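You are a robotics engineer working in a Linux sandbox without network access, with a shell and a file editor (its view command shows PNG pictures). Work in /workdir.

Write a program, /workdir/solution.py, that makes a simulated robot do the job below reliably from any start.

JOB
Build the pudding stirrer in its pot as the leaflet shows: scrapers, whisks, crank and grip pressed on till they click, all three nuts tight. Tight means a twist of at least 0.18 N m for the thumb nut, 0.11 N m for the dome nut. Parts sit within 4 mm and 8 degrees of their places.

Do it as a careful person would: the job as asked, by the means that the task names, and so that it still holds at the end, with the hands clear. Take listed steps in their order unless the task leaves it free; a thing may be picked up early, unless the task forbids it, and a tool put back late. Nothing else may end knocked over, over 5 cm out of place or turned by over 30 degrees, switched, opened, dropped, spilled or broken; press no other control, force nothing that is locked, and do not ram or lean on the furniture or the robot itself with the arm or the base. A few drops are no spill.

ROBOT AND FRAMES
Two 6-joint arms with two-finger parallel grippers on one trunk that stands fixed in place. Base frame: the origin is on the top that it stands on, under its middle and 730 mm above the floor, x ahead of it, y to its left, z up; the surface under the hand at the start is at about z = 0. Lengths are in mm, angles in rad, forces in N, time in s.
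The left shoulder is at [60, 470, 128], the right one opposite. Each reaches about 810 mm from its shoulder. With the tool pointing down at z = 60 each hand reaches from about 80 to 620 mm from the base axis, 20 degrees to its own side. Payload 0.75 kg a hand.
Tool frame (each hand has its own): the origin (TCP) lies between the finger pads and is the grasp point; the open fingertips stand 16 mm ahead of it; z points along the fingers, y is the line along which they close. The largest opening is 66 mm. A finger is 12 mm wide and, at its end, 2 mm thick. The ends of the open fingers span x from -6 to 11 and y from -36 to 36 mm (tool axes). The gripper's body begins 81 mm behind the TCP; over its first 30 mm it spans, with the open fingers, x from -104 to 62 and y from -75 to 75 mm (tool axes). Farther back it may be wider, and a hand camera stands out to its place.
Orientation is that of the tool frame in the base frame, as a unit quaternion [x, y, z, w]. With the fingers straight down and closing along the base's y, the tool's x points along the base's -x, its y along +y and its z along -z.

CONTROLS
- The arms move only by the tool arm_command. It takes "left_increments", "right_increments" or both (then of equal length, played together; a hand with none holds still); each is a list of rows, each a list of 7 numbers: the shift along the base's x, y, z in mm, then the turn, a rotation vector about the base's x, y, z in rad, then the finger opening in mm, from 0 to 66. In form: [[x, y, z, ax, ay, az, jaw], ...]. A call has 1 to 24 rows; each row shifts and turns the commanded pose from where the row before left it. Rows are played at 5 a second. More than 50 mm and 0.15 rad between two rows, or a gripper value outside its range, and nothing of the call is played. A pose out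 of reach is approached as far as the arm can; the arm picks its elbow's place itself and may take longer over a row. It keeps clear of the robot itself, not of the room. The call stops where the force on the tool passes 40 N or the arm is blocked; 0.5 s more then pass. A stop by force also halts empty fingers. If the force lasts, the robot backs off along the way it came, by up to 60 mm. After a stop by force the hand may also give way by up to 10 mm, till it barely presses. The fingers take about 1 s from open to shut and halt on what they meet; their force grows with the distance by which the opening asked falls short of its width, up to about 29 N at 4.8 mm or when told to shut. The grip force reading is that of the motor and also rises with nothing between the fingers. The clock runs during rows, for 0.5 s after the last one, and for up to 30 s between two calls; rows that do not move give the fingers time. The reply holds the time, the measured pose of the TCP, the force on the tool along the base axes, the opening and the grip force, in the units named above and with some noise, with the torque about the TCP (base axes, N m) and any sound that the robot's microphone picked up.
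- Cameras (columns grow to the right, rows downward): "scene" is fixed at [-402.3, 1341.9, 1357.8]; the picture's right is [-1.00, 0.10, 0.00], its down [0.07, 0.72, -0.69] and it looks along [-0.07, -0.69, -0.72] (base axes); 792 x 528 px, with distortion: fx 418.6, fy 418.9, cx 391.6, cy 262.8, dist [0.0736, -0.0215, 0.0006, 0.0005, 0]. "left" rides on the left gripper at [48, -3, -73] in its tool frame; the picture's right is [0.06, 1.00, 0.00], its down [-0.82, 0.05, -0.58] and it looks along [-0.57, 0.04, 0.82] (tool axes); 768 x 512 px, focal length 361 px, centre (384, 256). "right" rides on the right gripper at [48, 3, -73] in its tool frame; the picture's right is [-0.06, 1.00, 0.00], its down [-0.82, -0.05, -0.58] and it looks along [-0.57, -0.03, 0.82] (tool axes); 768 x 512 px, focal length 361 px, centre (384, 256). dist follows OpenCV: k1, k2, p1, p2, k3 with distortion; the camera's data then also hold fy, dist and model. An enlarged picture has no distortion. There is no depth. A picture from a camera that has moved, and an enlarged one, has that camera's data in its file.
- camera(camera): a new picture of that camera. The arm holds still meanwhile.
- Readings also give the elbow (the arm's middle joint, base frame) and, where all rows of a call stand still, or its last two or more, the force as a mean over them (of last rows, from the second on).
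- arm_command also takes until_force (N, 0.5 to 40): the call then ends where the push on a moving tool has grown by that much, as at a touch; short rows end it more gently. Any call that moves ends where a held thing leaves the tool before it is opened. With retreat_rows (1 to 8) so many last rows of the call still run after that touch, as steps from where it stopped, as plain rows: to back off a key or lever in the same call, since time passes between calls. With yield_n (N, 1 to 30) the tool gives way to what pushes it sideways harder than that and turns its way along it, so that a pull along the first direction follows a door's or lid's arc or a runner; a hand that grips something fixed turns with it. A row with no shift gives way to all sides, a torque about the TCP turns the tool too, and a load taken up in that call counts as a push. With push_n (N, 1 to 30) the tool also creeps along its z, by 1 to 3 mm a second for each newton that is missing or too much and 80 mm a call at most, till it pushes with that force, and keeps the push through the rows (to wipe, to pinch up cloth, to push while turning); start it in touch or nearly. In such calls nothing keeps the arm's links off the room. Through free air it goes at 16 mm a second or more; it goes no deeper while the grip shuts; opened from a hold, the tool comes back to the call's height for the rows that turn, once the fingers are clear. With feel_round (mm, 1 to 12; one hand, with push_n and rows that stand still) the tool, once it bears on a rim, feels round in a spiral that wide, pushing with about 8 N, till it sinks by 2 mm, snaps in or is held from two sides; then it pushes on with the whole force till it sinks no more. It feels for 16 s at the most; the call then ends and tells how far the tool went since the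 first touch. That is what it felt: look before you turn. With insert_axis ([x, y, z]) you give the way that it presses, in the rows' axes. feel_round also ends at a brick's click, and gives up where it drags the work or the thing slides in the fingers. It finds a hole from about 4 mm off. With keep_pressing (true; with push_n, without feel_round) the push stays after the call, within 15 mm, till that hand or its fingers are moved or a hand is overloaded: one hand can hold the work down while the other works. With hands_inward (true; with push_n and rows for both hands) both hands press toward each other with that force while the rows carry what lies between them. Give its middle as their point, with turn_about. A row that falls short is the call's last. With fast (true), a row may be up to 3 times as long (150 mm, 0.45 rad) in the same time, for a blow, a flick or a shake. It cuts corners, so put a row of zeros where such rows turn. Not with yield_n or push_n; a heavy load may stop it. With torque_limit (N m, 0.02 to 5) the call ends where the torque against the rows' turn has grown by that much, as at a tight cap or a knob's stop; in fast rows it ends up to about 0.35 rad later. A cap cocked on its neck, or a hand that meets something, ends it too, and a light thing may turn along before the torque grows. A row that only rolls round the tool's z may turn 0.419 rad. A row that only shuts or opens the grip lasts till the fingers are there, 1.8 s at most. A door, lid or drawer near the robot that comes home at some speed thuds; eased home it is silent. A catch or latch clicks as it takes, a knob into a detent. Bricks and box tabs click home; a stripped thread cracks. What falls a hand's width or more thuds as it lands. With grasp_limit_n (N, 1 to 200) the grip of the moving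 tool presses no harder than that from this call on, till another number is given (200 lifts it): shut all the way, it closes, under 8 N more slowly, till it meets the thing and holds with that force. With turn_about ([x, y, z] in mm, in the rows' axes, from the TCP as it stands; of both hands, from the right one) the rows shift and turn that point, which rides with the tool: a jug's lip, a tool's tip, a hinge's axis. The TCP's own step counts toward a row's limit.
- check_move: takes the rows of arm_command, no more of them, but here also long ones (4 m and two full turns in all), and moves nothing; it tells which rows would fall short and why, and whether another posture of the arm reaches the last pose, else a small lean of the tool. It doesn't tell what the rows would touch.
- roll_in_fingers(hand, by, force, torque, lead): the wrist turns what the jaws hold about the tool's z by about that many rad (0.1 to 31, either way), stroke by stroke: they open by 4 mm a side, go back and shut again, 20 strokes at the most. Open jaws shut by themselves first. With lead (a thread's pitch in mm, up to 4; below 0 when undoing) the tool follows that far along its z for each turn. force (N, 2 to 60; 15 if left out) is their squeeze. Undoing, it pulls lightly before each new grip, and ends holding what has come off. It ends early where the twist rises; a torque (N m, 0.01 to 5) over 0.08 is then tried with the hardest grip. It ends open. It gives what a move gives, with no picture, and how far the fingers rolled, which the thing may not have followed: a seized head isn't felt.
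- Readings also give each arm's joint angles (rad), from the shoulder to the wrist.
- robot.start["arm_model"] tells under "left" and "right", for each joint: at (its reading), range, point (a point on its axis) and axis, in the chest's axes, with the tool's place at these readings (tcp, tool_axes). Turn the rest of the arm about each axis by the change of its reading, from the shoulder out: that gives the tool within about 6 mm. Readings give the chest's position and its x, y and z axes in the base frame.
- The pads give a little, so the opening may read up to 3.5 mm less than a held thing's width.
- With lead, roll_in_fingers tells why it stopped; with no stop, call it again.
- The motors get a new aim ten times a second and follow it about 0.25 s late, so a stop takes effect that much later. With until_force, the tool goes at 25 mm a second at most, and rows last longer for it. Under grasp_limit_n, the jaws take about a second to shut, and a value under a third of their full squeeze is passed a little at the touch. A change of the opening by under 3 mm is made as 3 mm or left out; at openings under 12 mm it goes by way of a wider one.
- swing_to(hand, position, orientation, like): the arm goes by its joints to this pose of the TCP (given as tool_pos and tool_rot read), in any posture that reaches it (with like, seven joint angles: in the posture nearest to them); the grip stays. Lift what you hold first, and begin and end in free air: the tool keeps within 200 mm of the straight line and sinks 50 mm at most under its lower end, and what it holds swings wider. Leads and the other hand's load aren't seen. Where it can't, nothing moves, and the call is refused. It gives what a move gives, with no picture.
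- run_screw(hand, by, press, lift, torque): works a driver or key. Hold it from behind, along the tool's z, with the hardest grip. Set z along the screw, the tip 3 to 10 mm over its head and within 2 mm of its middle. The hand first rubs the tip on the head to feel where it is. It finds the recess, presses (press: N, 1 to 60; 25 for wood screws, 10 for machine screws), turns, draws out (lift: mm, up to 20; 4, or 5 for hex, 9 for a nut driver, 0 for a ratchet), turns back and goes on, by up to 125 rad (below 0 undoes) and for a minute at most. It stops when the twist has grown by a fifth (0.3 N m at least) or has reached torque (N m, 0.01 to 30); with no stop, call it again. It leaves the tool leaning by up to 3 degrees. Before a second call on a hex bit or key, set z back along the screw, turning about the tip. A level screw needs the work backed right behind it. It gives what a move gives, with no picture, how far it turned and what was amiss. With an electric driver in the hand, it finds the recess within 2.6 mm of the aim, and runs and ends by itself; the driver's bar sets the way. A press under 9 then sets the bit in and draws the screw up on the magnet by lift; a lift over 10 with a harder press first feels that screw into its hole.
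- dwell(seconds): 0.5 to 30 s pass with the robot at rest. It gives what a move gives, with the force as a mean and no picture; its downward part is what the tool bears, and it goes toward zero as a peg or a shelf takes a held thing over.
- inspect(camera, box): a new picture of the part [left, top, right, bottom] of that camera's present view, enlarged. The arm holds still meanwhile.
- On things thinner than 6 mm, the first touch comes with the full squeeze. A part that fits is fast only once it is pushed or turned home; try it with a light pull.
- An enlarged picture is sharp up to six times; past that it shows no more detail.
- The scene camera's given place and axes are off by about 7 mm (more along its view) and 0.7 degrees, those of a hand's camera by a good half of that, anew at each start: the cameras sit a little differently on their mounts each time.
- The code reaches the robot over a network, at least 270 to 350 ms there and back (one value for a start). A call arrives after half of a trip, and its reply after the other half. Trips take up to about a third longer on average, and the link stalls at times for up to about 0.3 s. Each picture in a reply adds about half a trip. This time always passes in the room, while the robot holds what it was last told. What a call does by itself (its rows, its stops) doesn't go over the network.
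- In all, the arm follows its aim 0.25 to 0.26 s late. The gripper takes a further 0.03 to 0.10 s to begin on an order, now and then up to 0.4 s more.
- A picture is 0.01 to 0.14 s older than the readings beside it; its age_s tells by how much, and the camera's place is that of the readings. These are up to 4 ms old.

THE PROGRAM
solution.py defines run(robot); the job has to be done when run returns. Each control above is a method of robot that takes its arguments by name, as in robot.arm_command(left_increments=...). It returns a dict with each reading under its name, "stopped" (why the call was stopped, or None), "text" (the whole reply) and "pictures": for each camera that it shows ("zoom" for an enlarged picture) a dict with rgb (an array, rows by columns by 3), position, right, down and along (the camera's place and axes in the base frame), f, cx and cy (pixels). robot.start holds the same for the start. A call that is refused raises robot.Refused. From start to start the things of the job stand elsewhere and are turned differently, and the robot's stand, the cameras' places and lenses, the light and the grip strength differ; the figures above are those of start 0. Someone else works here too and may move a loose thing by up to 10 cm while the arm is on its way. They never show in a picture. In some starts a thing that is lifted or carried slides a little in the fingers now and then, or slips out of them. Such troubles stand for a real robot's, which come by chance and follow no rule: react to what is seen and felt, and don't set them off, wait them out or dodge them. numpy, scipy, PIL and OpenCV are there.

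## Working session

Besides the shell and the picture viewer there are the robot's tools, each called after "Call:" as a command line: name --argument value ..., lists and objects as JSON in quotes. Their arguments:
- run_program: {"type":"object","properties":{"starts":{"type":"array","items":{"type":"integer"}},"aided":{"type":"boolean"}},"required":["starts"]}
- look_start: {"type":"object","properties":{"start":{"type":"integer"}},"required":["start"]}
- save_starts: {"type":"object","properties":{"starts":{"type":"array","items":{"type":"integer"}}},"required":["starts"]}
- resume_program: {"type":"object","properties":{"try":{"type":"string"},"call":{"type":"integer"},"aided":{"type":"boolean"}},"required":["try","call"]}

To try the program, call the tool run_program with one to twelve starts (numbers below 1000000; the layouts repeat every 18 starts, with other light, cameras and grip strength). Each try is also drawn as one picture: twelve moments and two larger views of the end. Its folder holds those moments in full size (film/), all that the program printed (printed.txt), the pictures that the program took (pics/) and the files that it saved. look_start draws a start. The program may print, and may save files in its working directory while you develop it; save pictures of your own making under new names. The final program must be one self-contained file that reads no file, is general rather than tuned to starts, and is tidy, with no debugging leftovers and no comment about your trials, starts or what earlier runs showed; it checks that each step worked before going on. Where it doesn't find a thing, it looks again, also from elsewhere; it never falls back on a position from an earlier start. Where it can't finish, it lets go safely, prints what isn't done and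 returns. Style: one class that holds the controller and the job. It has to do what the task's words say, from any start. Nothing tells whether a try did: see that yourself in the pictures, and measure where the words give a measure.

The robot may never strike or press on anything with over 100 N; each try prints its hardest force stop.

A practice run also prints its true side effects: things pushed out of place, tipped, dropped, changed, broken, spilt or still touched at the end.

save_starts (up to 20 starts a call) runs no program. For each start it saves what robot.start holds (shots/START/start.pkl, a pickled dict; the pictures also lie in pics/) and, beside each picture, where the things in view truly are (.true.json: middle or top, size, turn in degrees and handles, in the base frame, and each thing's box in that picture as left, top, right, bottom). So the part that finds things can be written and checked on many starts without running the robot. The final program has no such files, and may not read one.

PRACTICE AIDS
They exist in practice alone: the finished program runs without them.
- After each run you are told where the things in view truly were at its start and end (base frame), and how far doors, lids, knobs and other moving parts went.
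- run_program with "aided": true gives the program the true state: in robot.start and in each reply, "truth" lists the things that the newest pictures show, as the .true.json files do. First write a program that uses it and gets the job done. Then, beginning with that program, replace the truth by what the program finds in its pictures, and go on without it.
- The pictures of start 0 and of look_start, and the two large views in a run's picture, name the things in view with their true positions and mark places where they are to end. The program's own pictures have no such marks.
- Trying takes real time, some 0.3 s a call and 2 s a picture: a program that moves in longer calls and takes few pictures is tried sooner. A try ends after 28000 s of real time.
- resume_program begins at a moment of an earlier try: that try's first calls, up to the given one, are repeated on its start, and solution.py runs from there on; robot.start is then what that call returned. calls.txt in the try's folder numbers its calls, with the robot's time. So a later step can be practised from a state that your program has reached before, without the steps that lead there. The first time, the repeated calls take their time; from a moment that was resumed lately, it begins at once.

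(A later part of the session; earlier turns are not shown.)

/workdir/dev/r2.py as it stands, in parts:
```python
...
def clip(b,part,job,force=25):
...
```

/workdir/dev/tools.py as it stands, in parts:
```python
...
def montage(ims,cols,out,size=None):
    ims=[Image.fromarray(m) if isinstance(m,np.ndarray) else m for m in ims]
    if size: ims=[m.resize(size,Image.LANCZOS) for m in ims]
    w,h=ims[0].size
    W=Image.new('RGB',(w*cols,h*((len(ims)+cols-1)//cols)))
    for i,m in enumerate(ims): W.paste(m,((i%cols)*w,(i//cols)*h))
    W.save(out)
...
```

View /workdir/pics/m3.png

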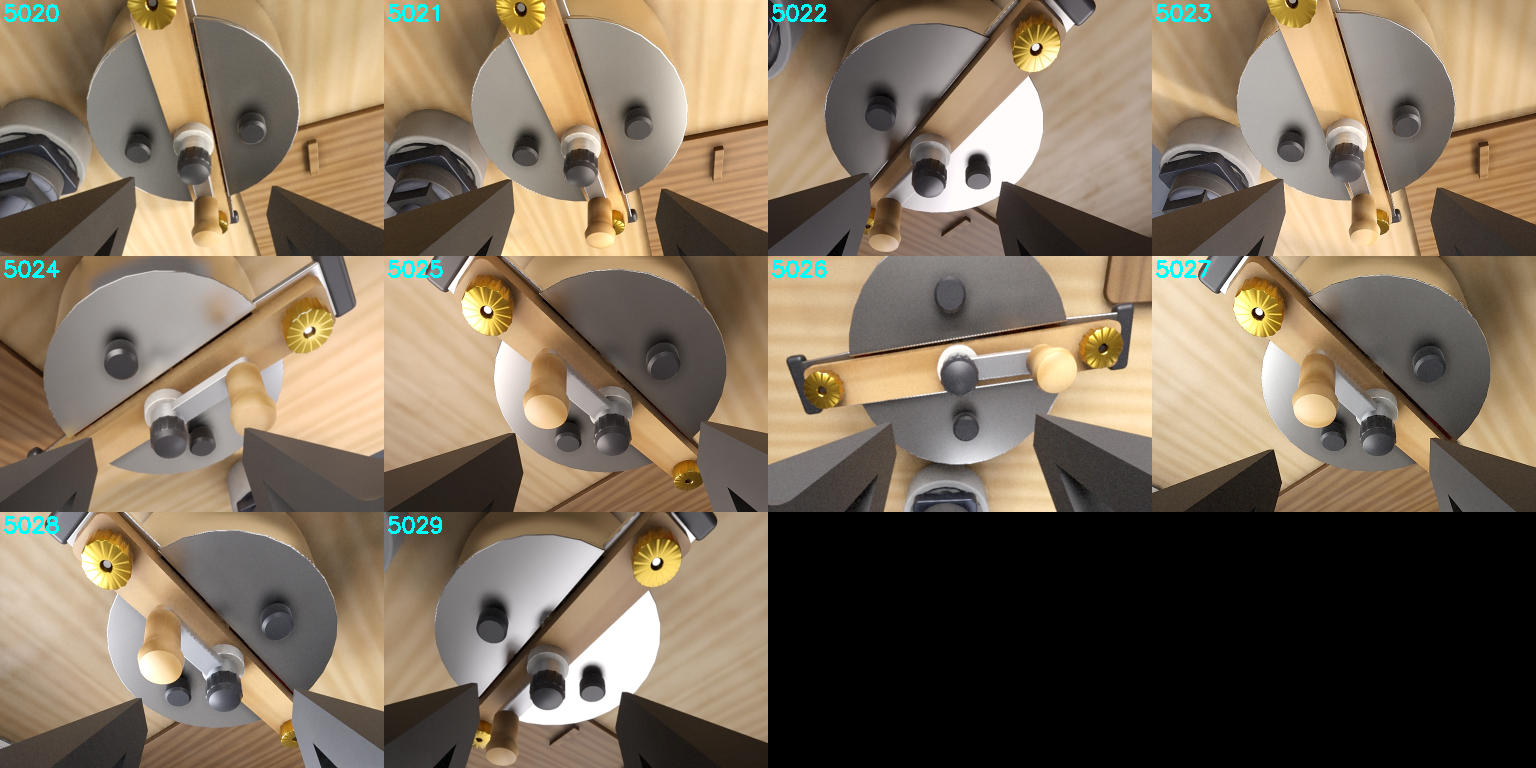

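View /workdir/runs/062_start5022/film.png

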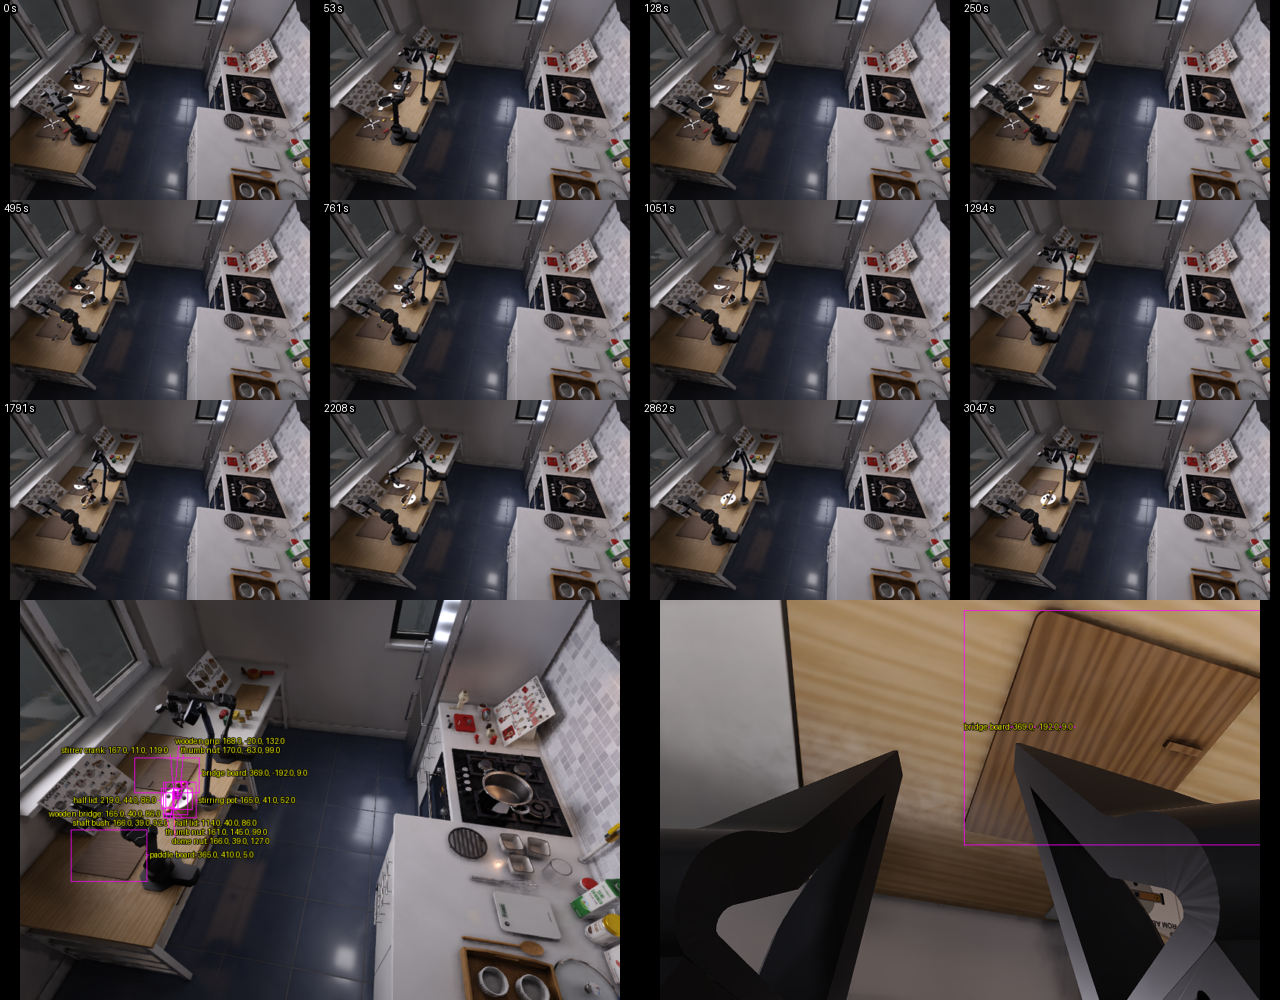

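Call:
run_program --starts '[5030,5031,5032,5033,5034,5035,5036,5037,5038,5039]'

```text
start 5030: the program ran to its end; ended at 2861 s after 1397 calls; force stops 0; side effects: none; picture: runs/063_start5030/film.png
truly, at the start (base frame, mm): stirring pot middle [395.0, -81.0, 52.0], turned -85.0 degrees; stirrer paddle middle [435.0, 190.0, 71.0], turned -45.0 degrees; half lid middle [420.0, -374.0, 22.0], turned 0.0 degrees; half lid middle [515.0, -477.0, 22.0], turned 16.0 degrees; wooden bridge middle [365.0, -290.0, 24.0], turned 0.0 degrees; shaft bush middle [327.0, -583.0, 11.0], turned -72.0 degrees; pot scraper middle [324.0, 369.0, 7.0], turned 109.0 degrees; whisk cage middle [281.0, 269.0, 27.0], turned -60.0 degrees; thumb nut middle [330.0, 130.0, 17.0], turned -90.0 degrees; pot scraper middle [271.0, 158.0, 17.0], turned -24.0 degrees; thumb nut middle [194.0, 97.0, 7.0], turned -167.0 degrees; stirrer crank middle [295.0, -388.0, 27.0], turned -90.0 degrees; wooden grip middle [240.0, -501.0, 22.0], turned -112.0 degrees; paddle board middle [365.0, 210.0, 5.0], turned -90.0 degrees; bridge board middle [365.0, -390.0, 9.0], turned -90.0 degrees; stirrer leaflet middle [637.0, -85.0, 133.0], turned -90.0 degrees
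truly, at the end (base frame, mm): stirring pot middle [185.0, -5.0, 52.0], turned -83.0 degrees; stirrer paddle middle [184.0, -4.0, 66.0], turned -86.0 degrees; half lid middle [132.0, -11.0, 86.0], turned 96.0 degrees; half lid middle [237.0, 1.0, 86.0], turned -83.0 degrees; wooden bridge middle [184.0, -6.0, 86.0], turned 97.0 degrees; shaft bush middle [184.0, -5.0, 92.0], turned 40.0 degrees; whisk cage middle [230.0, -1.0, 41.0], turned 73.0 degrees; thumb nut middle [173.0, 99.0, 99.0], turned -135.0 degrees; thumb nut middle [197.0, -108.0, 99.0], turned -25.0 degrees; stirrer crank middle [186.0, -32.0, 119.0], turned -86.0 degrees; dome nut middle [184.0, -4.0, 127.0], turned 150.0 degrees; wooden grip middle [189.0, -63.0, 132.0], turned -50.0 degrees; bridge board middle [365.0, -390.0, 9.0], turned -90.0 degrees; paddle board middle [365.0, 210.0, 5.0], turned -90.0 degrees
truly, parts that move: window handle turns from 0 (shut) to 90 (open) degrees: 0 at the start, 0 to 0 on the way, 0 at the end
   125 s  calibrated on 103 pairs of pictures to 0.32 px
   344 s  pot: done
   459 s  paddle: done
   572 s  scraper: done
   730 s  scraper: done
   873 s  whisk: done
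   981 s  whisk: done
  1060 s  bridge: done
  1165 s  bush: done
  1580 s  thumb nut: done
  1976 s  thumb nut: done
  2082 s  lid: done
  2169 s  lid: done
  2302 s  crank: done
  2696 s  dome nut: done
  2824 s  grip: done
  2853 s  crank's turn: done
  2861 s  the stirrer is built

start 5031: the program ran to its end; ended at 2996 s after 1497 calls; force stops 0; side effects: none; picture: runs/063_start5031/film.png
truly, at the start (base frame, mm): stirring pot middle [404.0, 8.0, 52.0], turned -90.0 degrees; stirrer paddle middle [435.0, 290.0, 71.0], turned -45.0 degrees; half lid middle [420.0, -274.0, 22.0], turned 0.0 degrees; half lid middle [507.0, -418.0, 22.0], turned -150.0 degrees; wooden bridge middle [365.0, -190.0, 24.0], turned 0.0 degrees; shaft bush middle [167.0, -397.0, 11.0], turned 96.0 degrees; pot scraper middle [232.0, 476.0, 7.0], turned 12.0 degrees; whisk cage middle [330.0, 310.0, 41.0], turned -90.0 degrees; thumb nut middle [330.0, 230.0, 17.0], turned -90.0 degrees; pot scraper middle [248.0, 273.0, 17.0], turned 80.0 degrees; thumb nut middle [192.0, 246.0, 7.0], turned 66.0 degrees; stirrer crank middle [295.0, -288.0, 27.0], turned -90.0 degrees; dome nut middle [244.0, -416.0, 20.0], turned 102.0 degrees; wooden grip middle [249.0, -245.0, 23.0], turned -27.0 degrees; bridge board middle [365.0, -290.0, 9.0], turned -90.0 degrees; paddle board middle [365.0, 310.0, 5.0], turned -90.0 degrees
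truly, at the end (base frame, mm): stirring pot middle [215.0, -16.0, 52.0], turned -92.0 degrees; stirrer paddle middle [217.0, -18.0, 66.0], turned -90.0 degrees; half lid middle [162.0, -14.0, 86.0], turned 88.0 degrees; half lid middle [268.0, -18.0, 86.0], turned -91.0 degrees; wooden bridge middle [215.0, -17.0, 86.0], turned 88.0 degrees; shaft bush middle [216.0, -17.0, 92.0], turned 174.0 degrees; pot scraper middle [216.0, 42.0, 38.0], turned -90.0 degrees; whisk cage middle [171.0, -18.0, 41.0], turned -60.0 degrees; thumb nut middle [219.0, 88.0, 99.0], turned 179.0 degrees; pot scraper middle [217.0, -78.0, 38.0], turned 90.0 degrees; whisk cage middle [263.0, -17.0, 41.0], turned 35.0 degrees; thumb nut middle [211.0, -120.0, 99.0], turned -179.0 degrees; stirrer crank middle [217.0, -46.0, 119.0], turned -90.0 degrees; dome nut middle [217.0, -18.0, 127.0], turned 161.0 degrees; wooden grip middle [217.0, -77.0, 132.0], turned -74.0 degrees; bridge board middle [365.0, -290.0, 9.0], turned -90.0 degrees
   124 s  calibrated on 103 pairs of pictures to 0.55 px
   290 s  pot: done
   428 s  paddle: done
   540 s  scraper: done
   674 s  scraper: done
   808 s  whisk: done
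   888 s  whisk: done
   973 s  bridge: done
  1078 s  bush: done
  1484 s  thumb nut: done
  1904 s  thumb nut: done
  2013 s  lid: done
  2063 s  the lid has slipped out of the fingers
  2203 s  lid: done
  2398 s  crank: done
  2784 s  dome nut: done
  2908 s  grip: done
  2986 s  crank's turn: done
  2996 s  the stirrer is built

start 5032: the program ran to its end; ended at 2961 s after 1436 calls; force stops 0; side effects: none; picture: runs/063_start5032/film.png
truly, at the start (base frame, mm): stirring pot middle [365.0, -35.0, 52.0], turned -90.0 degrees; stirrer paddle middle [435.0, 240.0, 71.0], turned -45.0 degrees; half lid middle [420.0, -324.0, 22.0], turned 0.0 degrees; half lid middle [420.0, -422.0, 22.0], turned 0.0 degrees; wooden bridge middle [365.0, -240.0, 24.0], turned 0.0 degrees; shaft bush middle [216.0, -454.0, 21.0], turned 47.0 degrees; pot scraper middle [168.0, 180.0, 7.0], turned -149.0 degrees; whisk cage middle [281.0, 281.0, 27.0], turned -144.0 degrees; thumb nut middle [330.0, 180.0, 17.0], turned -90.0 degrees; pot scraper middle [256.0, 409.0, 13.0], turned 16.0 degrees; whisk cage middle [200.0, 408.0, 17.0], turned 179.0 degrees; thumb nut middle [276.0, 215.0, 17.0], turned 69.0 degrees; stirrer crank middle [295.0, -338.0, 27.0], turned -90.0 degrees; dome nut middle [173.0, -262.0, 10.0], turned -117.0 degrees; wooden grip middle [346.0, -528.0, 12.0], turned 168.0 degrees; paddle board middle [365.0, 260.0, 5.0], turned -90.0 degrees
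truly, at the end (base frame, mm): stirring pot middle [211.0, -19.0, 52.0], turned -87.0 degrees; stirrer paddle middle [212.0, -19.0, 66.0], turned -89.0 degrees; half lid middle [263.0, -16.0, 86.0], turned -87.0 degrees; half lid middle [157.0, -22.0, 86.0], turned 93.0 degrees; wooden bridge middle [210.0, -19.0, 86.0], turned 92.0 degrees; shaft bush middle [211.0, -19.0, 92.0], turned 123.0 degrees; pot scraper middle [213.0, -79.0, 38.0], turned 91.0 degrees; whisk cage middle [258.0, -18.0, 41.0], turned 173.0 degrees; thumb nut middle [215.0, -122.0, 99.0], turned -9.0 degrees; pot scraper middle [210.0, 41.0, 38.0], turned -89.0 degrees; whisk cage middle [166.0, -20.0, 41.0], turned 127.0 degrees; thumb nut middle [206.0, 85.0, 99.0], turned -8.0 degrees; stirrer crank middle [212.0, -47.0, 119.0], turned -89.0 degrees; dome nut middle [212.0, -19.0, 127.0], turned 19.0 degrees; wooden grip middle [213.0, -78.0, 132.0], turned -106.0 degrees; bridge board middle [365.0, -340.0, 9.0], turned -90.0 degrees
   119 s  calibrated on 103 pairs of pictures to 0.34 px
   287 s  pot: done
   399 s  paddle: done
   520 s  the scraper has been moved
   649 s  scraper: done
   787 s  scraper: done
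   967 s  whisk: done
  1085 s  whisk: done
  1174 s  bridge: done
  1280 s  bush: done
  1654 s  thumb nut: done
  2068 s  thumb nut: done
  2177 s  lid: done
  2259 s  lid: done
  2372 s  crank: done
  2762 s  dome nut: done
  2870 s  grip: done
  2953 s  crank's turn: done
  2961 s  the stirrer is built

start 5033: the program ran to its end; ended at 2951 s after 1371 calls; force stops 0; side effects: none; picture: runs/063_start5033/film.png
truly, at the start (base frame, mm): stirring pot middle [365.0, -85.0, 52.0], turned -90.0 degrees; stirrer paddle middle [435.0, 190.0, 71.0], turned -45.0 degrees; half lid middle [409.0, -374.0, 22.0], turned 1.0 degrees; half lid middle [364.0, -560.0, 20.0], turned 62.0 degrees; wooden bridge middle [353.0, -290.0, 24.0], turned 1.0 degrees; shaft bush middle [218.0, -562.0, 15.0], turned 17.0 degrees; pot scraper middle [183.0, 329.0, 12.0], turned -99.0 degrees; whisk cage middle [330.0, 210.0, 41.0], turned -90.0 degrees; thumb nut middle [330.0, 130.0, 17.0], turned -90.0 degrees; pot scraper middle [334.0, 359.0, 13.0], turned -33.0 degrees; whisk cage middle [265.0, 140.0, 27.0], turned 44.0 degrees; thumb nut middle [187.0, 46.0, 7.0], turned -89.0 degrees; stirrer crank middle [284.0, -389.0, 27.0], turned -89.0 degrees; wooden grip middle [217.0, -483.0, 22.0], turned 7.0 degrees; paddle board middle [365.0, 210.0, 5.0], turned -90.0 degrees; bridge board middle [354.0, -390.0, 9.0], turned -89.0 degrees
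truly, at the end (base frame, mm): stirring pot middle [192.0, -6.0, 52.0], turned -88.0 degrees; stirrer paddle middle [193.0, -6.0, 66.0], turned -91.0 degrees; half lid middle [245.0, -4.0, 86.0], turned -88.0 degrees; half lid middle [139.0, -6.0, 86.0], turned 92.0 degrees; wooden bridge middle [192.0, -6.0, 86.0], turned 92.0 degrees; shaft bush middle [193.0, -6.0, 92.0], turned -177.0 degrees; pot scraper middle [193.0, -66.0, 38.0], turned 90.0 degrees; whisk cage middle [147.0, -5.0, 41.0], turned -44.0 degrees; thumb nut middle [189.0, 98.0, 99.0], turned -135.0 degrees; pot scraper middle [194.0, 54.0, 38.0], turned 89.0 degrees; whisk cage middle [239.0, -6.0, 41.0], turned 30.0 degrees; thumb nut middle [195.0, -110.0, 99.0], turned -138.0 degrees; stirrer crank middle [193.0, -34.0, 119.0], turned -90.0 degrees; dome nut middle [193.0, -6.0, 127.0], turned -77.0 degrees; wooden grip middle [193.0, -65.0, 132.0], turned -79.0 degrees; bridge board middle [354.0, -390.0, 9.0], turned -90.0 degrees
   129 s  calibrated on 103 pairs of pictures to 0.34 px
   357 s  pot: done
   480 s  paddle: done
   590 s  scraper: done
   700 s  scraper: done
   834 s  whisk: done
   915 s  whisk: done
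  1011 s  bridge: done
  1167 s  bush: done
  1561 s  thumb nut: done
  1952 s  thumb nut: done
  2084 s  lid: done
  2192 s  lid: done
  2350 s  crank: done
  2746 s  dome nut: done
  2870 s  grip: done
  2942 s  crank's turn: done
  2951 s  the stirrer is built

start 5034: the program ran to its end; ended at 2739 s after 1298 calls; force stops 0; side effects: none; picture: runs/063_start5034/film.png
truly, at the start (base frame, mm): stirring pot middle [376.0, 5.0, 52.0], turned -91.0 degrees; stirrer paddle middle [426.0, 291.0, 71.0], turned -45.0 degrees; half lid middle [420.0, -274.0, 22.0], turned 0.0 degrees; half lid middle [499.0, -424.0, 22.0], turned 89.0 degrees; wooden bridge middle [365.0, -190.0, 24.0], turned 0.0 degrees; shaft bush middle [188.0, -203.0, 11.0], turned -34.0 degrees; pot scraper middle [485.0, 126.0, 7.0], turned 103.0 degrees; whisk cage middle [320.0, 310.0, 41.0], turned -90.0 degrees; thumb nut middle [321.0, 230.0, 17.0], turned -90.0 degrees; pot scraper middle [148.0, 160.0, 7.0], turned 118.0 degrees; whisk cage middle [292.0, 541.0, 17.0], turned -84.0 degrees; thumb nut middle [192.0, 197.0, 13.0], turned -116.0 degrees; stirrer crank middle [295.0, -288.0, 27.0], turned -90.0 degrees; dome nut middle [404.0, -474.0, 10.0], turned -133.0 degrees; wooden grip middle [236.0, -420.0, 23.0], turned -1.0 degrees; bridge board middle [365.0, -290.0, 9.0], turned -90.0 degrees
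truly, at the end (base frame, mm): stirring pot middle [230.0, -12.0, 52.0], turned -95.0 degrees; stirrer paddle middle [231.0, -12.0, 66.0], turned -97.0 degrees; half lid middle [283.0, -17.0, 86.0], turned -95.0 degrees; half lid middle [177.0, -8.0, 86.0], turned 85.0 degrees; wooden bridge middle [230.0, -13.0, 86.0], turned 85.0 degrees; shaft bush middle [231.0, -12.0, 92.0], turned -1.0 degrees; pot scraper middle [224.0, -72.0, 38.0], turned 83.0 degrees; whisk cage middle [186.0, -7.0, 41.0], turned -66.0 degrees; thumb nut middle [238.0, 92.0, 99.0], turned -134.0 degrees; pot scraper middle [238.0, 47.0, 38.0], turned 82.0 degrees; thumb nut middle [222.0, -116.0, 99.0], turned 4.0 degrees; stirrer crank middle [228.0, -40.0, 119.0], turned -97.0 degrees; dome nut middle [231.0, -12.0, 127.0], turned -80.0 degrees; wooden grip middle [224.0, -71.0, 132.0], turned -160.0 degrees; bridge board middle [365.0, -290.0, 9.0], turned -90.0 degrees; paddle board middle [355.0, 311.0, 5.0], turned -90.0 degrees
   125 s  calibrated on 103 pairs of pictures to 0.38 px
   303 s  pot: done
   419 s  paddle: done
   530 s  scraper: done
   677 s  scraper: done
   788 s  whisk: done
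   875 s  whisk: done
   965 s  bridge: done
  1066 s  bush: done
  1426 s  thumb nut: done
  1821 s  thumb nut: done
  1938 s  lid: done
  2017 s  lid: done
  2139 s  crank: done
  2498 s  dome nut: done
  2652 s  grip: done
  2734 s  crank's turn: done
  2739 s  the stirrer is built

start 5035: the program ran to its end; ended at 3125 s after 1417 calls; force stops 0; side effects: none; picture: runs/063_start5035/film.png
truly, at the start (base frame, mm): stirring pot middle [405.0, 112.0, 52.0], turned -89.0 degrees; stirrer paddle middle [435.0, 390.0, 71.0], turned -45.0 degrees; half lid middle [420.0, -174.0, 22.0], turned 0.0 degrees; half lid middle [424.0, -314.0, 22.0], turned -101.0 degrees; wooden bridge middle [365.0, -90.0, 24.0], turned 0.0 degrees; shaft bush middle [189.0, -112.0, 11.0], turned 84.0 degrees; pot scraper middle [243.0, 357.0, 17.0], turned -104.0 degrees; whisk cage middle [330.0, 410.0, 41.0], turned -90.0 degrees; thumb nut middle [330.0, 330.0, 17.0], turned -90.0 degrees; pot scraper middle [228.0, 300.0, 17.0], turned -113.0 degrees; whisk cage middle [272.0, 534.0, 27.0], turned 132.0 degrees; thumb nut middle [152.0, 289.0, 7.0], turned -172.0 degrees; stirrer crank middle [295.0, -188.0, 27.0], turned -90.0 degrees; dome nut middle [223.0, -298.0, 20.0], turned 80.0 degrees; wooden grip middle [347.0, -269.0, 22.0], turned 51.0 degrees; bridge board middle [365.0, -190.0, 9.0], turned -90.0 degrees
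truly, at the end (base frame, mm): stirring pot middle [169.0, 26.0, 52.0], turned -91.0 degrees; stirrer paddle middle [167.0, 28.0, 66.0], turned -89.0 degrees; half lid middle [222.0, 27.0, 86.0], turned -91.0 degrees; half lid middle [116.0, 28.0, 86.0], turned 89.0 degrees; wooden bridge middle [168.0, 27.0, 86.0], turned 89.0 degrees; shaft bush middle [168.0, 27.0, 92.0], turned 112.0 degrees; pot scraper middle [168.0, -32.0, 38.0], turned -89.0 degrees; thumb nut middle [168.0, -78.0, 99.0], turned -112.0 degrees; stirrer crank middle [168.0, 0.0, 119.0], turned -90.0 degrees; dome nut middle [167.0, 28.0, 127.0], turned 124.0 degrees; wooden grip middle [168.0, -31.0, 132.0], turned 93.0 degrees; paddle board middle [365.0, 410.0, 5.0], turned -90.0 degrees; bridge board middle [365.0, -190.0, 9.0], turned -90.0 degrees
   129 s  calibrated on 103 pairs of pictures to 0.31 px
   383 s  pot: done
   471 s  paddle: done
   584 s  scraper: done
   792 s  scraper: done
   922 s  whisk: done
  1018 s  whisk: done
  1120 s  bridge: done
  1260 s  bush: done
  1622 s  thumb nut: done
  2036 s  thumb nut: done
  2194 s  lid: done
  2294 s  lid: done
  2436 s  crank: done
  2826 s  dome nut: done
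  2942 s  grip: done
  3113 s  crank's turn: done
  3124 s  the stirrer is built

start 5036: the program ran to its end; ended at 3344 s after 1517 calls; force stops 0; side effects: none; picture: runs/063_start5036/film.png
truly, at the start (base frame, mm): stirring pot middle [365.0, 115.0, 52.0], turned -90.0 degrees; stirrer paddle middle [427.0, 387.0, 71.0], turned -46.0 degrees; half lid middle [409.0, -190.0, 22.0], turned -177.0 degrees; half lid middle [263.0, -383.0, 19.0], turned 93.0 degrees; wooden bridge middle [357.0, -106.0, 24.0], turned 2.0 degrees; shaft bush middle [380.0, -358.0, 11.0], turned -79.0 degrees; pot scraper middle [149.0, 334.0, 7.0], turned -92.0 degrees; whisk cage middle [323.0, 408.0, 41.0], turned -91.0 degrees; thumb nut middle [322.0, 328.0, 17.0], turned -91.0 degrees; pot scraper middle [157.0, 287.0, 7.0], turned 21.0 degrees; whisk cage middle [256.0, 427.0, 27.0], turned -12.0 degrees; thumb nut middle [217.0, 341.0, 17.0], turned 113.0 degrees; stirrer crank middle [290.0, -207.0, 27.0], turned -88.0 degrees; dome nut middle [331.0, -362.0, 10.0], turned 74.0 degrees; wooden grip middle [145.0, -96.0, 12.0], turned -149.0 degrees; bridge board middle [360.0, -206.0, 9.0], turned -88.0 degrees
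truly, at the end (base frame, mm): stirring pot middle [158.0, 17.0, 52.0], turned -91.0 degrees; stirrer paddle middle [158.0, 15.0, 66.0], turned -90.0 degrees; half lid middle [211.0, 17.0, 86.0], turned -91.0 degrees; half lid middle [106.0, 19.0, 86.0], turned 89.0 degrees; wooden bridge middle [158.0, 17.0, 86.0], turned 89.0 degrees; shaft bush middle [158.0, 16.0, 92.0], turned -15.0 degrees; pot scraper middle [158.0, 75.0, 38.0], turned 90.0 degrees; thumb nut middle [160.0, 121.0, 99.0], turned -161.0 degrees; whisk cage middle [204.0, 15.0, 41.0], turned 41.0 degrees; thumb nut middle [156.0, -87.0, 99.0], turned -96.0 degrees; stirrer crank middle [159.0, -13.0, 119.0], turned -90.0 degrees; dome nut middle [158.0, 15.0, 127.0], turned 67.0 degrees; wooden grip middle [159.0, -44.0, 132.0], turned -57.0 degrees; paddle board middle [358.0, 407.0, 5.0], turned -91.0 degrees; bridge board middle [360.0, -206.0, 9.0], turned -88.0 degrees
   126 s  calibrated on 103 pairs of pictures to 0.31 px
   549 s  pot: done
   645 s  paddle: done
   769 s  scraper: done
   892 s  scraper: done
  1028 s  whisk: done
  1125 s  whisk: done
  1234 s  bridge: done
  1353 s  bush: done
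  1756 s  thumb nut: done
  2190 s  thumb nut: done
  2326 s  lid: done
  2437 s  lid: done
  2578 s  crank: done
  2678 s  the dome nut has been moved
  3107 s  dome nut: done
  3237 s  grip: done
  3339 s  crank's turn: done
  3344 s  the stirrer is built

start 5037: the program ran to its end; ended at 3698 s after 1720 calls; force stops 0; side effects: none; picture: runs/063_start5037/film.png
truly, at the start (base frame, mm): stirring pot middle [365.0, 115.0, 52.0], turned -90.0 degrees; stirrer paddle middle [435.0, 390.0, 71.0], turned -45.0 degrees; half lid middle [411.0, -174.0, 22.0], turned 4.0 degrees; half lid middle [482.0, -262.0, 22.0], turned 12.0 degrees; wooden bridge middle [350.0, -94.0, 24.0], turned 4.0 degrees; shaft bush middle [232.0, -304.0, 21.0], turned -113.0 degrees; pot scraper middle [262.0, 582.0, 7.0], turned -13.0 degrees; whisk cage middle [330.0, 410.0, 41.0], turned -90.0 degrees; thumb nut middle [295.0, 320.0, 17.0], turned 17.0 degrees; pot scraper middle [242.0, 411.0, 17.0], turned 179.0 degrees; whisk cage middle [311.0, 567.0, 17.0], turned -14.0 degrees; thumb nut middle [268.0, 504.0, 17.0], turned -163.0 degrees; stirrer crank middle [287.0, -197.0, 27.0], turned -86.0 degrees; dome nut middle [484.0, -3.0, 10.0], turned -37.0 degrees; wooden grip middle [390.0, -358.0, 12.0], turned -45.0 degrees; bridge board middle [357.0, -194.0, 9.0], turned -86.0 degrees
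truly, at the end (base frame, mm): stirring pot middle [197.0, 28.0, 52.0], turned -89.0 degrees; stirrer paddle middle [198.0, 27.0, 66.0], turned -86.0 degrees; half lid middle [250.0, 29.0, 86.0], turned -88.0 degrees; half lid middle [145.0, 24.0, 86.0], turned 93.0 degrees; wooden bridge middle [199.0, 28.0, 86.0], turned 91.0 degrees; shaft bush middle [198.0, 27.0, 92.0], turned -95.0 degrees; pot scraper middle [193.0, 87.0, 38.0], turned -86.0 degrees; whisk cage middle [244.0, 31.0, 41.0], turned -67.0 degrees; thumb nut middle [195.0, 132.0, 99.0], turned -26.0 degrees; pot scraper middle [202.0, -32.0, 38.0], turned -85.0 degrees; whisk cage middle [152.0, 24.0, 41.0], turned 0.0 degrees; thumb nut middle [200.0, -76.0, 99.0], turned -34.0 degrees; stirrer crank middle [200.0, -1.0, 119.0], turned -86.0 degrees; dome nut middle [198.0, 27.0, 127.0], turned -91.0 degrees; wooden grip middle [202.0, -31.0, 132.0], turned 164.0 degrees; paddle board middle [365.0, 410.0, 5.0], turned -90.0 degrees
   124 s  calibrated on 103 pairs of pictures to 0.48 px
   283 s  pot: done
   420 s  paddle: done
   527 s  scraper: done
   586 s  the scraper has slipped out of the fingers
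   704 s  scraper: done
   824 s  whisk: done
   900 s  whisk: done
   948 s  the right hand finds no free way to [201.  35. 167.]
  1045 s  bridge: done
  1187 s  bush: done
  1566 s  thumb nut: done
  2124 s  thumb nut: done
  2269 s  lid: done
  2373 s  lid: done
  2515 s  crank: done
  3024 s  the dome nut does not get tight
  3128 s  the fingers have not got hold of the crank's pin
  3266 s  the crank has been moved
  3384 s  dome nut: done
  3509 s  grip: done
  3689 s  crank's turn: done
  3698 s  the stirrer is built

start 5038: the program ran to its end; ended at 2877 s after 1356 calls; force stops 0; side effects: none; picture: runs/063_start5038/film.png
truly, at the start (base frame, mm): stirring pot middle [377.0, 115.0, 52.0], turned -92.0 degrees; stirrer paddle middle [435.0, 390.0, 71.0], turned -45.0 degrees; half lid middle [410.0, -176.0, 22.0], turned 3.0 degrees; wooden bridge middle [350.0, -95.0, 24.0], turned 3.0 degrees; shaft bush middle [244.0, -297.0, 21.0], turned -145.0 degrees; pot scraper middle [266.0, 579.0, 7.0], turned 21.0 degrees; whisk cage middle [278.0, 452.0, 27.0], turned -108.0 degrees; thumb nut middle [330.0, 330.0, 17.0], turned -90.0 degrees; pot scraper middle [222.0, 572.0, 7.0], turned 56.0 degrees; whisk cage middle [356.0, 559.0, 18.0], turned 77.0 degrees; stirrer crank middle [286.0, -196.0, 27.0], turned -87.0 degrees; dome nut middle [371.0, -345.0, 15.0], turned 7.0 degrees; wooden grip middle [190.0, -361.0, 12.0], turned -167.0 degrees; paddle board middle [365.0, 410.0, 5.0], turned -90.0 degrees; bridge board middle [356.0, -195.0, 9.0], turned -87.0 degrees; stirrer leaflet middle [637.0, 115.0, 133.0], turned -90.0 degrees
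truly, at the end (base frame, mm): stirring pot middle [184.0, 25.0, 52.0], turned -94.0 degrees; stirrer paddle middle [186.0, 23.0, 66.0], turned -94.0 degrees; half lid middle [131.0, 29.0, 86.0], turned 86.0 degrees; half lid middle [237.0, 20.0, 86.0], turned -94.0 degrees; wooden bridge middle [184.0, 24.0, 86.0], turned 86.0 degrees; shaft bush middle [185.0, 23.0, 92.0], turned -80.0 degrees; pot scraper middle [182.0, -37.0, 38.0], turned 86.0 degrees; whisk cage middle [231.0, 20.0, 41.0], turned 145.0 degrees; thumb nut middle [192.0, 129.0, 99.0], turned -41.0 degrees; pot scraper middle [190.0, 83.0, 38.0], turned 86.0 degrees; thumb nut middle [176.0, -79.0, 99.0], turned -158.0 degrees; stirrer crank middle [184.0, -5.0, 119.0], turned -94.0 degrees; dome nut middle [186.0, 23.0, 127.0], turned -8.0 degrees; wooden grip middle [182.0, -36.0, 132.0], turned -101.0 degrees; paddle board middle [365.0, 410.0, 5.0], turned -90.0 degrees; bridge board middle [356.0, -195.0, 9.0], turned -87.0 degrees
   124 s  calibrated on 103 pairs of pictures to 0.29 px
   288 s  pot: done
   376 s  paddle: done
   496 s  scraper: done
   667 s  scraper: done
   781 s  whisk: done
   927 s  whisk: done
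  1025 s  bridge: done
  1148 s  bush: done
  1496 s  thumb nut: done
  1881 s  thumb nut: done
  2012 s  lid: done
  2116 s  lid: done
  2253 s  crank: done
  2646 s  dome nut: done
  2771 s  grip: done
  2869 s  crank's turn: done
  2877 s  the stirrer is built

start 5039: the program ran to its end; ended at 3067 s after 1413 calls; force stops 0; side effects: none; picture: runs/063_start5039/film.png
truly, at the start (base frame, mm): stirring pot middle [406.0, 123.0, 52.0], turned -86.0 degrees; stirrer paddle middle [435.0, 390.0, 71.0], turned -45.0 degrees; half lid middle [420.0, -174.0, 22.0], turned 0.0 degrees; half lid middle [475.0, -305.0, 22.0], turned 12.0 degrees; wooden bridge middle [365.0, -90.0, 24.0], turned 0.0 degrees; shaft bush middle [322.0, -379.0, 11.0], turned -59.0 degrees; pot scraper middle [182.0, 252.0, 7.0], turned 97.0 degrees; whisk cage middle [330.0, 410.0, 41.0], turned -90.0 degrees; thumb nut middle [330.0, 330.0, 17.0], turned -90.0 degrees; pot scraper middle [246.0, 287.0, 17.0], turned -118.0 degrees; whisk cage middle [292.0, 571.0, 17.0], turned 156.0 degrees; thumb nut middle [220.0, 531.0, 17.0], turned -30.0 degrees; stirrer crank middle [295.0, -188.0, 27.0], turned -90.0 degrees; dome nut middle [345.0, -327.0, 20.0], turned 168.0 degrees; wooden grip middle [170.0, -109.0, 12.0], turned -104.0 degrees; bridge board middle [365.0, -190.0, 9.0], turned -90.0 degrees
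truly, at the end (base frame, mm): stirring pot middle [176.0, 43.0, 52.0], turned -86.0 degrees; stirrer paddle middle [177.0, 43.0, 66.0], turned -89.0 degrees; half lid middle [123.0, 41.0, 86.0], turned 94.0 degrees; half lid middle [229.0, 45.0, 86.0], turned -87.0 degrees; wooden bridge middle [176.0, 42.0, 86.0], turned 93.0 degrees; shaft bush middle [177.0, 43.0, 92.0], turned 13.0 degrees; pot scraper middle [176.0, 103.0, 38.0], turned -89.0 degrees; whisk cage middle [223.0, 44.0, 41.0], turned -92.0 degrees; thumb nut middle [169.0, 146.0, 99.0], turned 171.0 degrees; whisk cage middle [131.0, 42.0, 41.0], turned 40.0 degrees; thumb nut middle [182.0, -61.0, 99.0], turned 83.0 degrees; stirrer crank middle [178.0, 15.0, 119.0], turned -88.0 degrees; dome nut middle [177.0, 43.0, 127.0], turned 131.0 degrees; wooden grip middle [179.0, -16.0, 132.0], turned -169.0 degrees; paddle board middle [365.0, 410.0, 5.0], turned -90.0 degrees; bridge board middle [365.0, -190.0, 9.0], turned -90.0 degrees
   123 s  calibrated on 103 pairs of pictures to 0.29 px
   378 s  pot: done
   466 s  paddle: done
   578 s  scraper: done
   695 s  scraper: done
   763 s  the whisk has slipped out of the fingers
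   925 s  the whisk has been moved
  1046 s  whisk: done
  1136 s  whisk: done
  1235 s  bridge: done
  1343 s  bush: done
  1686 s  thumb nut: done
  2088 s  thumb nut: done
  2251 s  lid: done
  2351 s  lid: done
  2495 s  crank: done
  2850 s  dome nut: done
  2986 s  grip: done
  3058 s  crank's turn: done
  3067 s  the stirrer is built
```

```bash
cd /workdir && cmp solution.py dev/final_c.py && cmp solution.py runs/063_start5037/solution.py && echo same && python3 - <<'E'
import sys; sys.path.insert(0,'dev')
from tools import *
ims=[]
for s in range(5030,5040):
    f=sorted(glob.glob(f'runs/063_start{s}/pics/*.png'),key=lambda x:int(x.split('/')[-1].split('_')[0]))
    for k in ((-4,-5,-6) if s==5035 else (-4,)):
        im=np.array(Image.open(f[k]).convert('RGB')); im=(np.clip(im/max(np.percentile(im,99),60),0,1)**0.7*255).astype(np.uint8); im=cv2.resize(im,(384,256),interpolation=cv2.INTER_AREA); cv2.putText(im,str(s),(3,20),0,.7,(0,255,255),2); ims.append(im)
montage(ims,4,'pics/m3.png')
E
awk '$2>2640 && $2<3390' runs/063_start5037/calls.txt | awk '{printf "%s:%s:%s ", $1,$2,substr($4,1,3)}'; echo; ls runs/063_start5037/pics | grep png | sort -n | tail -95 | tr '\n' ' '
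```

```text
same
1220:2641.4:arm 1221:2644.3:arm 1222:2648.8:arm 1223:2649.1:ins 1224:2654.3:arm 1225:2654.6:ins 1226:2660.6:arm 1227:2661.8:arm 1228:2662.2:ins 1229:2668.3:arm 1230:2670.0:arm 1231:2674.6:arm 1232:2674.9:ins 1233:2680.3:arm 1234:2680.7:ins 1235:2686.6:arm 1236:2687.8:arm 1237:2688.2:ins 1238:2694.2:arm 1239:2696.8:arm 1240:2701.4:arm 1241:2701.7:ins 1242:2706.8:arm 1243:2707.2:ins 1244:2713.2:arm 1245:2714.4:arm 1246:2714.7:ins 1247:2720.9:arm 1248:2722.6:arm 1249:2728.5:arm 1250:2730.2:arm 1251:2730.5:ins 1252:2732.2:arm 1253:2734.2:arm 1254:2736.3:arm 1255:2738.4:arm 1256:2739.8:arm 1257:2743.2:arm 1258:2744.3:arm 1259:2745.3:arm 1260:2747.8:arm 1261:2748.8:arm 1262:2751.3:arm 1263:2753.9:arm 1264:2754.2:ins 1265:2756.5:arm 1266:2757.6:arm 1267:2758.8:arm 1268:2759.9:arm 1269:2765.9:arm 1270:2769.8:arm 1271:2771.0:arm 1272:2773.4:arm 1273:2775.9:arm 1274:2776.3:ins 1275:2777.7:arm 1276:2783.4:arm 1277:2787.2:arm 1278:2788.4:arm 1279:2790.9:arm 1280:2793.5:arm 1281:2793.9:ins 1282:2795.5:arm 1283:2801.6:arm 1284:2805.5:arm 1285:2806.8:arm 1286:2809.2:arm 1287:2811.7:arm 1288:2812.0:ins 1289:2814.3:arm 1290:2815.3:arm 1291:2816.8:arm 1292:2822.8:arm 1293:2826.6:arm 1294:2828.0:arm 1295:2830.4:arm 1296:2832.9:arm 1297:2833.2:ins 1298:2834.7:arm 1299:2842.4:arm 1300:2846.2:arm 1301:2847.6:arm 1302:2850.1:arm 1303:2852.5:arm 1304:2852.9:ins 1305:2855.1:arm 1306:2857.2:arm 1307:2859.3:arm 1308:2861.3:arm 1309:2862.4:arm 1310:2863.6:arm 1311:2870.1:arm 1312:2873.9:arm 1313:2875.2:arm 1314:2877.6:arm 1315:2880.2:arm 1316:2880.5:ins 1317:2882.7:arm 1318:2884.8:arm 1319:2886.8:arm 1320:2888.1:arm 1321:2889.5:arm 1322:2895.2:arm 1323:2899.1:arm 1324:2900.4:arm 1325:2903.0:arm 1326:2905.5:arm 1327:2905.9:ins 1328:2907.6:arm 1329:2910.2:arm 1330:2911.7:arm 1331:2913.2:arm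 1332:2913.5:ins 1333:2915.7:arm 1334:2917.8:arm 1335:2919.8:arm 1336:2921.8:arm 1337:2922.9:arm 1338:2924.4:arm 1339:2925.6:arm 1340:2926.9:arm 1341:2928.0:arm 1342:2928.4:ins 1343:2929.9:arm 1344:2931.2:arm 1345:2932.6:arm 1346:2933.6:arm 1347:2934.0:ins 1348:2935.7:arm 1349:2937.0:arm 1350:2938.2:arm 1351:2939.3:arm 1352:2939.6:ins 1353:2941.3:arm 1354:2942.7:arm 1355:2943.9:arm 1356:2945.0:arm 1357:2945.3:ins 1358:2947.7:arm 1359:2949.8:arm 1360:2951.9:arm 1361:2953.9:arm 1362:2955.0:arm 1363:2956.2:arm 1364:2957.5:arm 1365:2958.7:arm 1366:2959.8:arm 1367:2960.1:ins 1368:2961.6:arm 1369:2962.8:arm 1370:2964.0:arm 1371:2965.1:arm 1372:2965.5:ins 1373:2966.9:arm 1374:2968.2:arm 1375:2969.4:arm 1376:2970.5:arm 1377:2970.8:ins 1378:2972.3:arm 1379:2973.6:arm 1380:2974.9:arm 1381:2975.9:arm 1382:2976.3:ins 1383:2977.9:arm 1384:2979.2:arm 1385:2980.6:arm 1386:2981.6:arm 1387:2982.0:ins 1388:2983.7:arm 1389:2984.9:arm 1390:2986.1:arm 1391:2987.3:arm 1392:2987.7:ins 1393:2989.5:arm 1394:2990.8:arm 1395:2992.1:arm 1396:2993.1:arm 1397:2993.4:ins 1398:2995.7:arm 1399:2997.8:arm 1400:2998.9:arm 1401:3000.3:arm 1402:3001.5:arm 1403:3002.8:arm 1404:3003.9:arm 1405:3004.3:ins 1406:3005.9:arm 1407:3007.2:arm 1408:3008.5:arm 1409:3009.5:arm 1410:3010.0:ins 1411:3011.6:arm 1412:3012.9:arm 1413:3014.2:arm 1414:3015.2:arm 1415:3015.5:ins 1416:3017.2:arm 1417:3018.4:arm 1418:3019.9:arm 1419:3021.0:arm 1420:3021.3:ins 1421:3022.9:arm 1422:3024.2:arm 1423:3025.4:arm 1424:3027.3:arm 1425:3032.1:arm 1426:3033.3:arm 1427:3035.2:arm 1428:3041.0:arm 1429:3042.3:arm 1430:3046.8:arm 1431:3047.1:ins 1432:3052.5:arm 1433:3052.9:ins 1434:3058.8:arm 1435:3060.1:arm 1436:3060.4:ins 1437:3067.9:arm 1438:3070.0:arm 1439:3074.3:arm 1440:3074.7:ins 1441:3079.8:arm 1442:3080.2:ins 1443:3086.2:arm 1444:3088.1:arm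 1445:3088.5:ins 1446:3092.0:arm 1447:3092.4:ins 1448:3096.7:arm 1449:3097.1:ins 1450:3101.3:arm 1451:3101.7:ins 1452:3105.3:arm 1453:3105.6:ins 1454:3110.5:arm 1455:3110.9:ins 1456:3114.8:arm 1457:3115.3:ins 1458:3118.4:arm 1459:3118.8:ins 1460:3120.4:arm 1461:3122.5:arm 1462:3124.5:arm 1463:3126.7:arm 1464:3128.1:arm 1465:3129.4:arm 1466:3131.3:arm 1467:3137.1:arm 1468:3139.3:arm 1469:3143.5:arm 1470:3143.9:ins 1471:3149.0:arm 1472:3149.4:ins 1473:3155.4:arm 1474:3157.1:arm 1475:3157.4:ins 1476:3160.7:arm 1477:3161.1:ins 1478:3165.6:arm 1479:3166.0:ins 1480:3170.3:arm 1481:3170.6:ins 1482:3174.4:arm 1483:3174.7:ins 1484:3179.4:arm 1485:3179.8:ins 1486:3184.1:arm 1487:3184.5:ins 1488:3187.7:arm 1489:3188.0:ins 1490:3192.5:arm 1491:3192.9:ins 1492:3197.0:arm 1493:3197.3:ins 1494:3201.8:arm 1495:3207.7:arm 1496:3209.4:arm 1497:3209.8:ins 1498:3216.1:arm 1499:3217.8:arm 1500:3222.7:arm 1501:3223.0:ins 1502:3228.4:arm 1503:3228.7:ins 1504:3234.7:arm 1505:3235.9:arm 1506:3236.3:ins 1507:3239.7:arm 1508:3240.1:ins 1509:3245.4:arm 1510:3245.8:ins 1511:3250.5:arm 1512:3250.9:ins 1513:3254.4:arm 1514:3254.8:ins 1515:3260.1:arm 1516:3260.4:ins 1517:3265.6:arm 1518:3265.9:ins 1519:3271.2:arm 1520:3276.2:arm 1521:3276.5:ins 1522:3281.7:arm 1523:3282.0:ins 1524:3287.9:arm 1525:3289.2:arm 1526:3289.6:ins 1527:3291.9:arm 1528:3292.2:ins 1529:3297.5:arm 1530:3297.9:ins 1531:3302.6:arm 1532:3303.0:ins 1533:3307.7:arm 1534:3313.6:arm 1535:3315.3:arm 1536:3315.6:ins 1537:3317.3:arm 1538:3319.3:arm 1539:3320.9:arm 1540:3324.2:arm 1541:3325.4:arm 1542:3326.5:arm 1543:3329.0:arm 1544:3330.0:arm 1545:3332.5:arm 1546:3334.9:arm 1547:3335.3:ins 1548:3337.6:arm 1549:3339.6:arm 1550:3340.7:arm 1551:3342.0:arm 1552:3343.2:arm 1553:3344.5:arm 1554:3345.6:arm 1555:3345.9:ins 1556:3347.5:arm 1557:3348.8:arm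 1558:3350.1:arm 1559:3351.4:arm 1560:3351.7:ins 1561:3353.9:arm 1562:3356.0:arm 1563:3358.0:arm 1564:3359.3:arm 1565:3360.8:arm 1566:3361.9:arm 1567:3363.0:arm 1568:3364.1:arm 1569:3365.1:arm 1570:3366.2:arm 1571:3367.3:arm 1572:3368.4:arm 1573:3369.4:arm 1574:3370.4:arm 1575:3371.7:arm 1576:3373.7:arm 1577:3375.1:arm 1578:3377.0:arm 1579:3383.0:arm 1580:3384.4:arm 1581:3384.8:che 1582:3385.2:che 1583:3385.5:che 1584:3388.1:arm 1585:3388.4:ins 
1417_zoom.png 1422_zoom.png 1427_zoom.png 1437_zoom.png 1442_zoom.png 1447_zoom.png 1452_zoom.png 1458_zoom.png 1463_zoom.png 1468_zoom.png 1476_zoom.png 1481_zoom.png 1486_zoom.png 1491_zoom.png 1502_zoom.png 1504_zoom.png 1507_zoom.png 1511_zoom.png 1513_zoom.png 1516_zoom.png 1518_zoom.png 1520_zoom.png 1522_zoom.png 1524_zoom.png 1526_zoom.png 1528_zoom.png 1530_zoom.png 1542_zoom.png 1544_zoom.png 1547_zoom.png 1549_zoom.png 1551_zoom.png 1553_zoom.png 1555_zoom.png 1557_zoom.png 1559_zoom.png 1561_zoom.png 1563_zoom.png 1565_zoom.png 1569_zoom.png 1573_zoom.png 1575_zoom.png 1578_zoom.png 1580_zoom.png 1582_zoom.png 1584_zoom.png 1586_zoom.png 1588_zoom.png 1590_zoom.png 1593_zoom.png 1595_zoom.png 1598_zoom.png 1600_zoom.png 1602_zoom.png 1604_zoom.png 1609_zoom.png 1620_zoom.png 1628_zoom.png 1633_zoom.png 1658_zoom.png 1660_zoom.png 1662_zoom.png 1666_zoom.png 1668_zoom.png 1671_zoom.png 1676_zoom.png 1682_zoom.png 1685_zoom.png 1687_zoom.png 1688_zoom.png 1694_zoom.png 1695_zoom.png 1699_zoom.png 1700_zoom.png 1711_zoom.png 1721_zoom.png 1723_zoom.png 1725_zoom.png 1728_zoom.png 1730_zoom.png 1733_zoom.png 1737_zoom.png 1751_zoom.png 1753_zoom.png 1755_zoom.png 1758_zoom.png 1760_zoom.png 1763_zoom.png 1767_zoom.png 1780_zoom.png 1782_zoom.png 1784_zoom.png 1788_zoom.png 1790_zoom.png 1793_zoom.png 
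```

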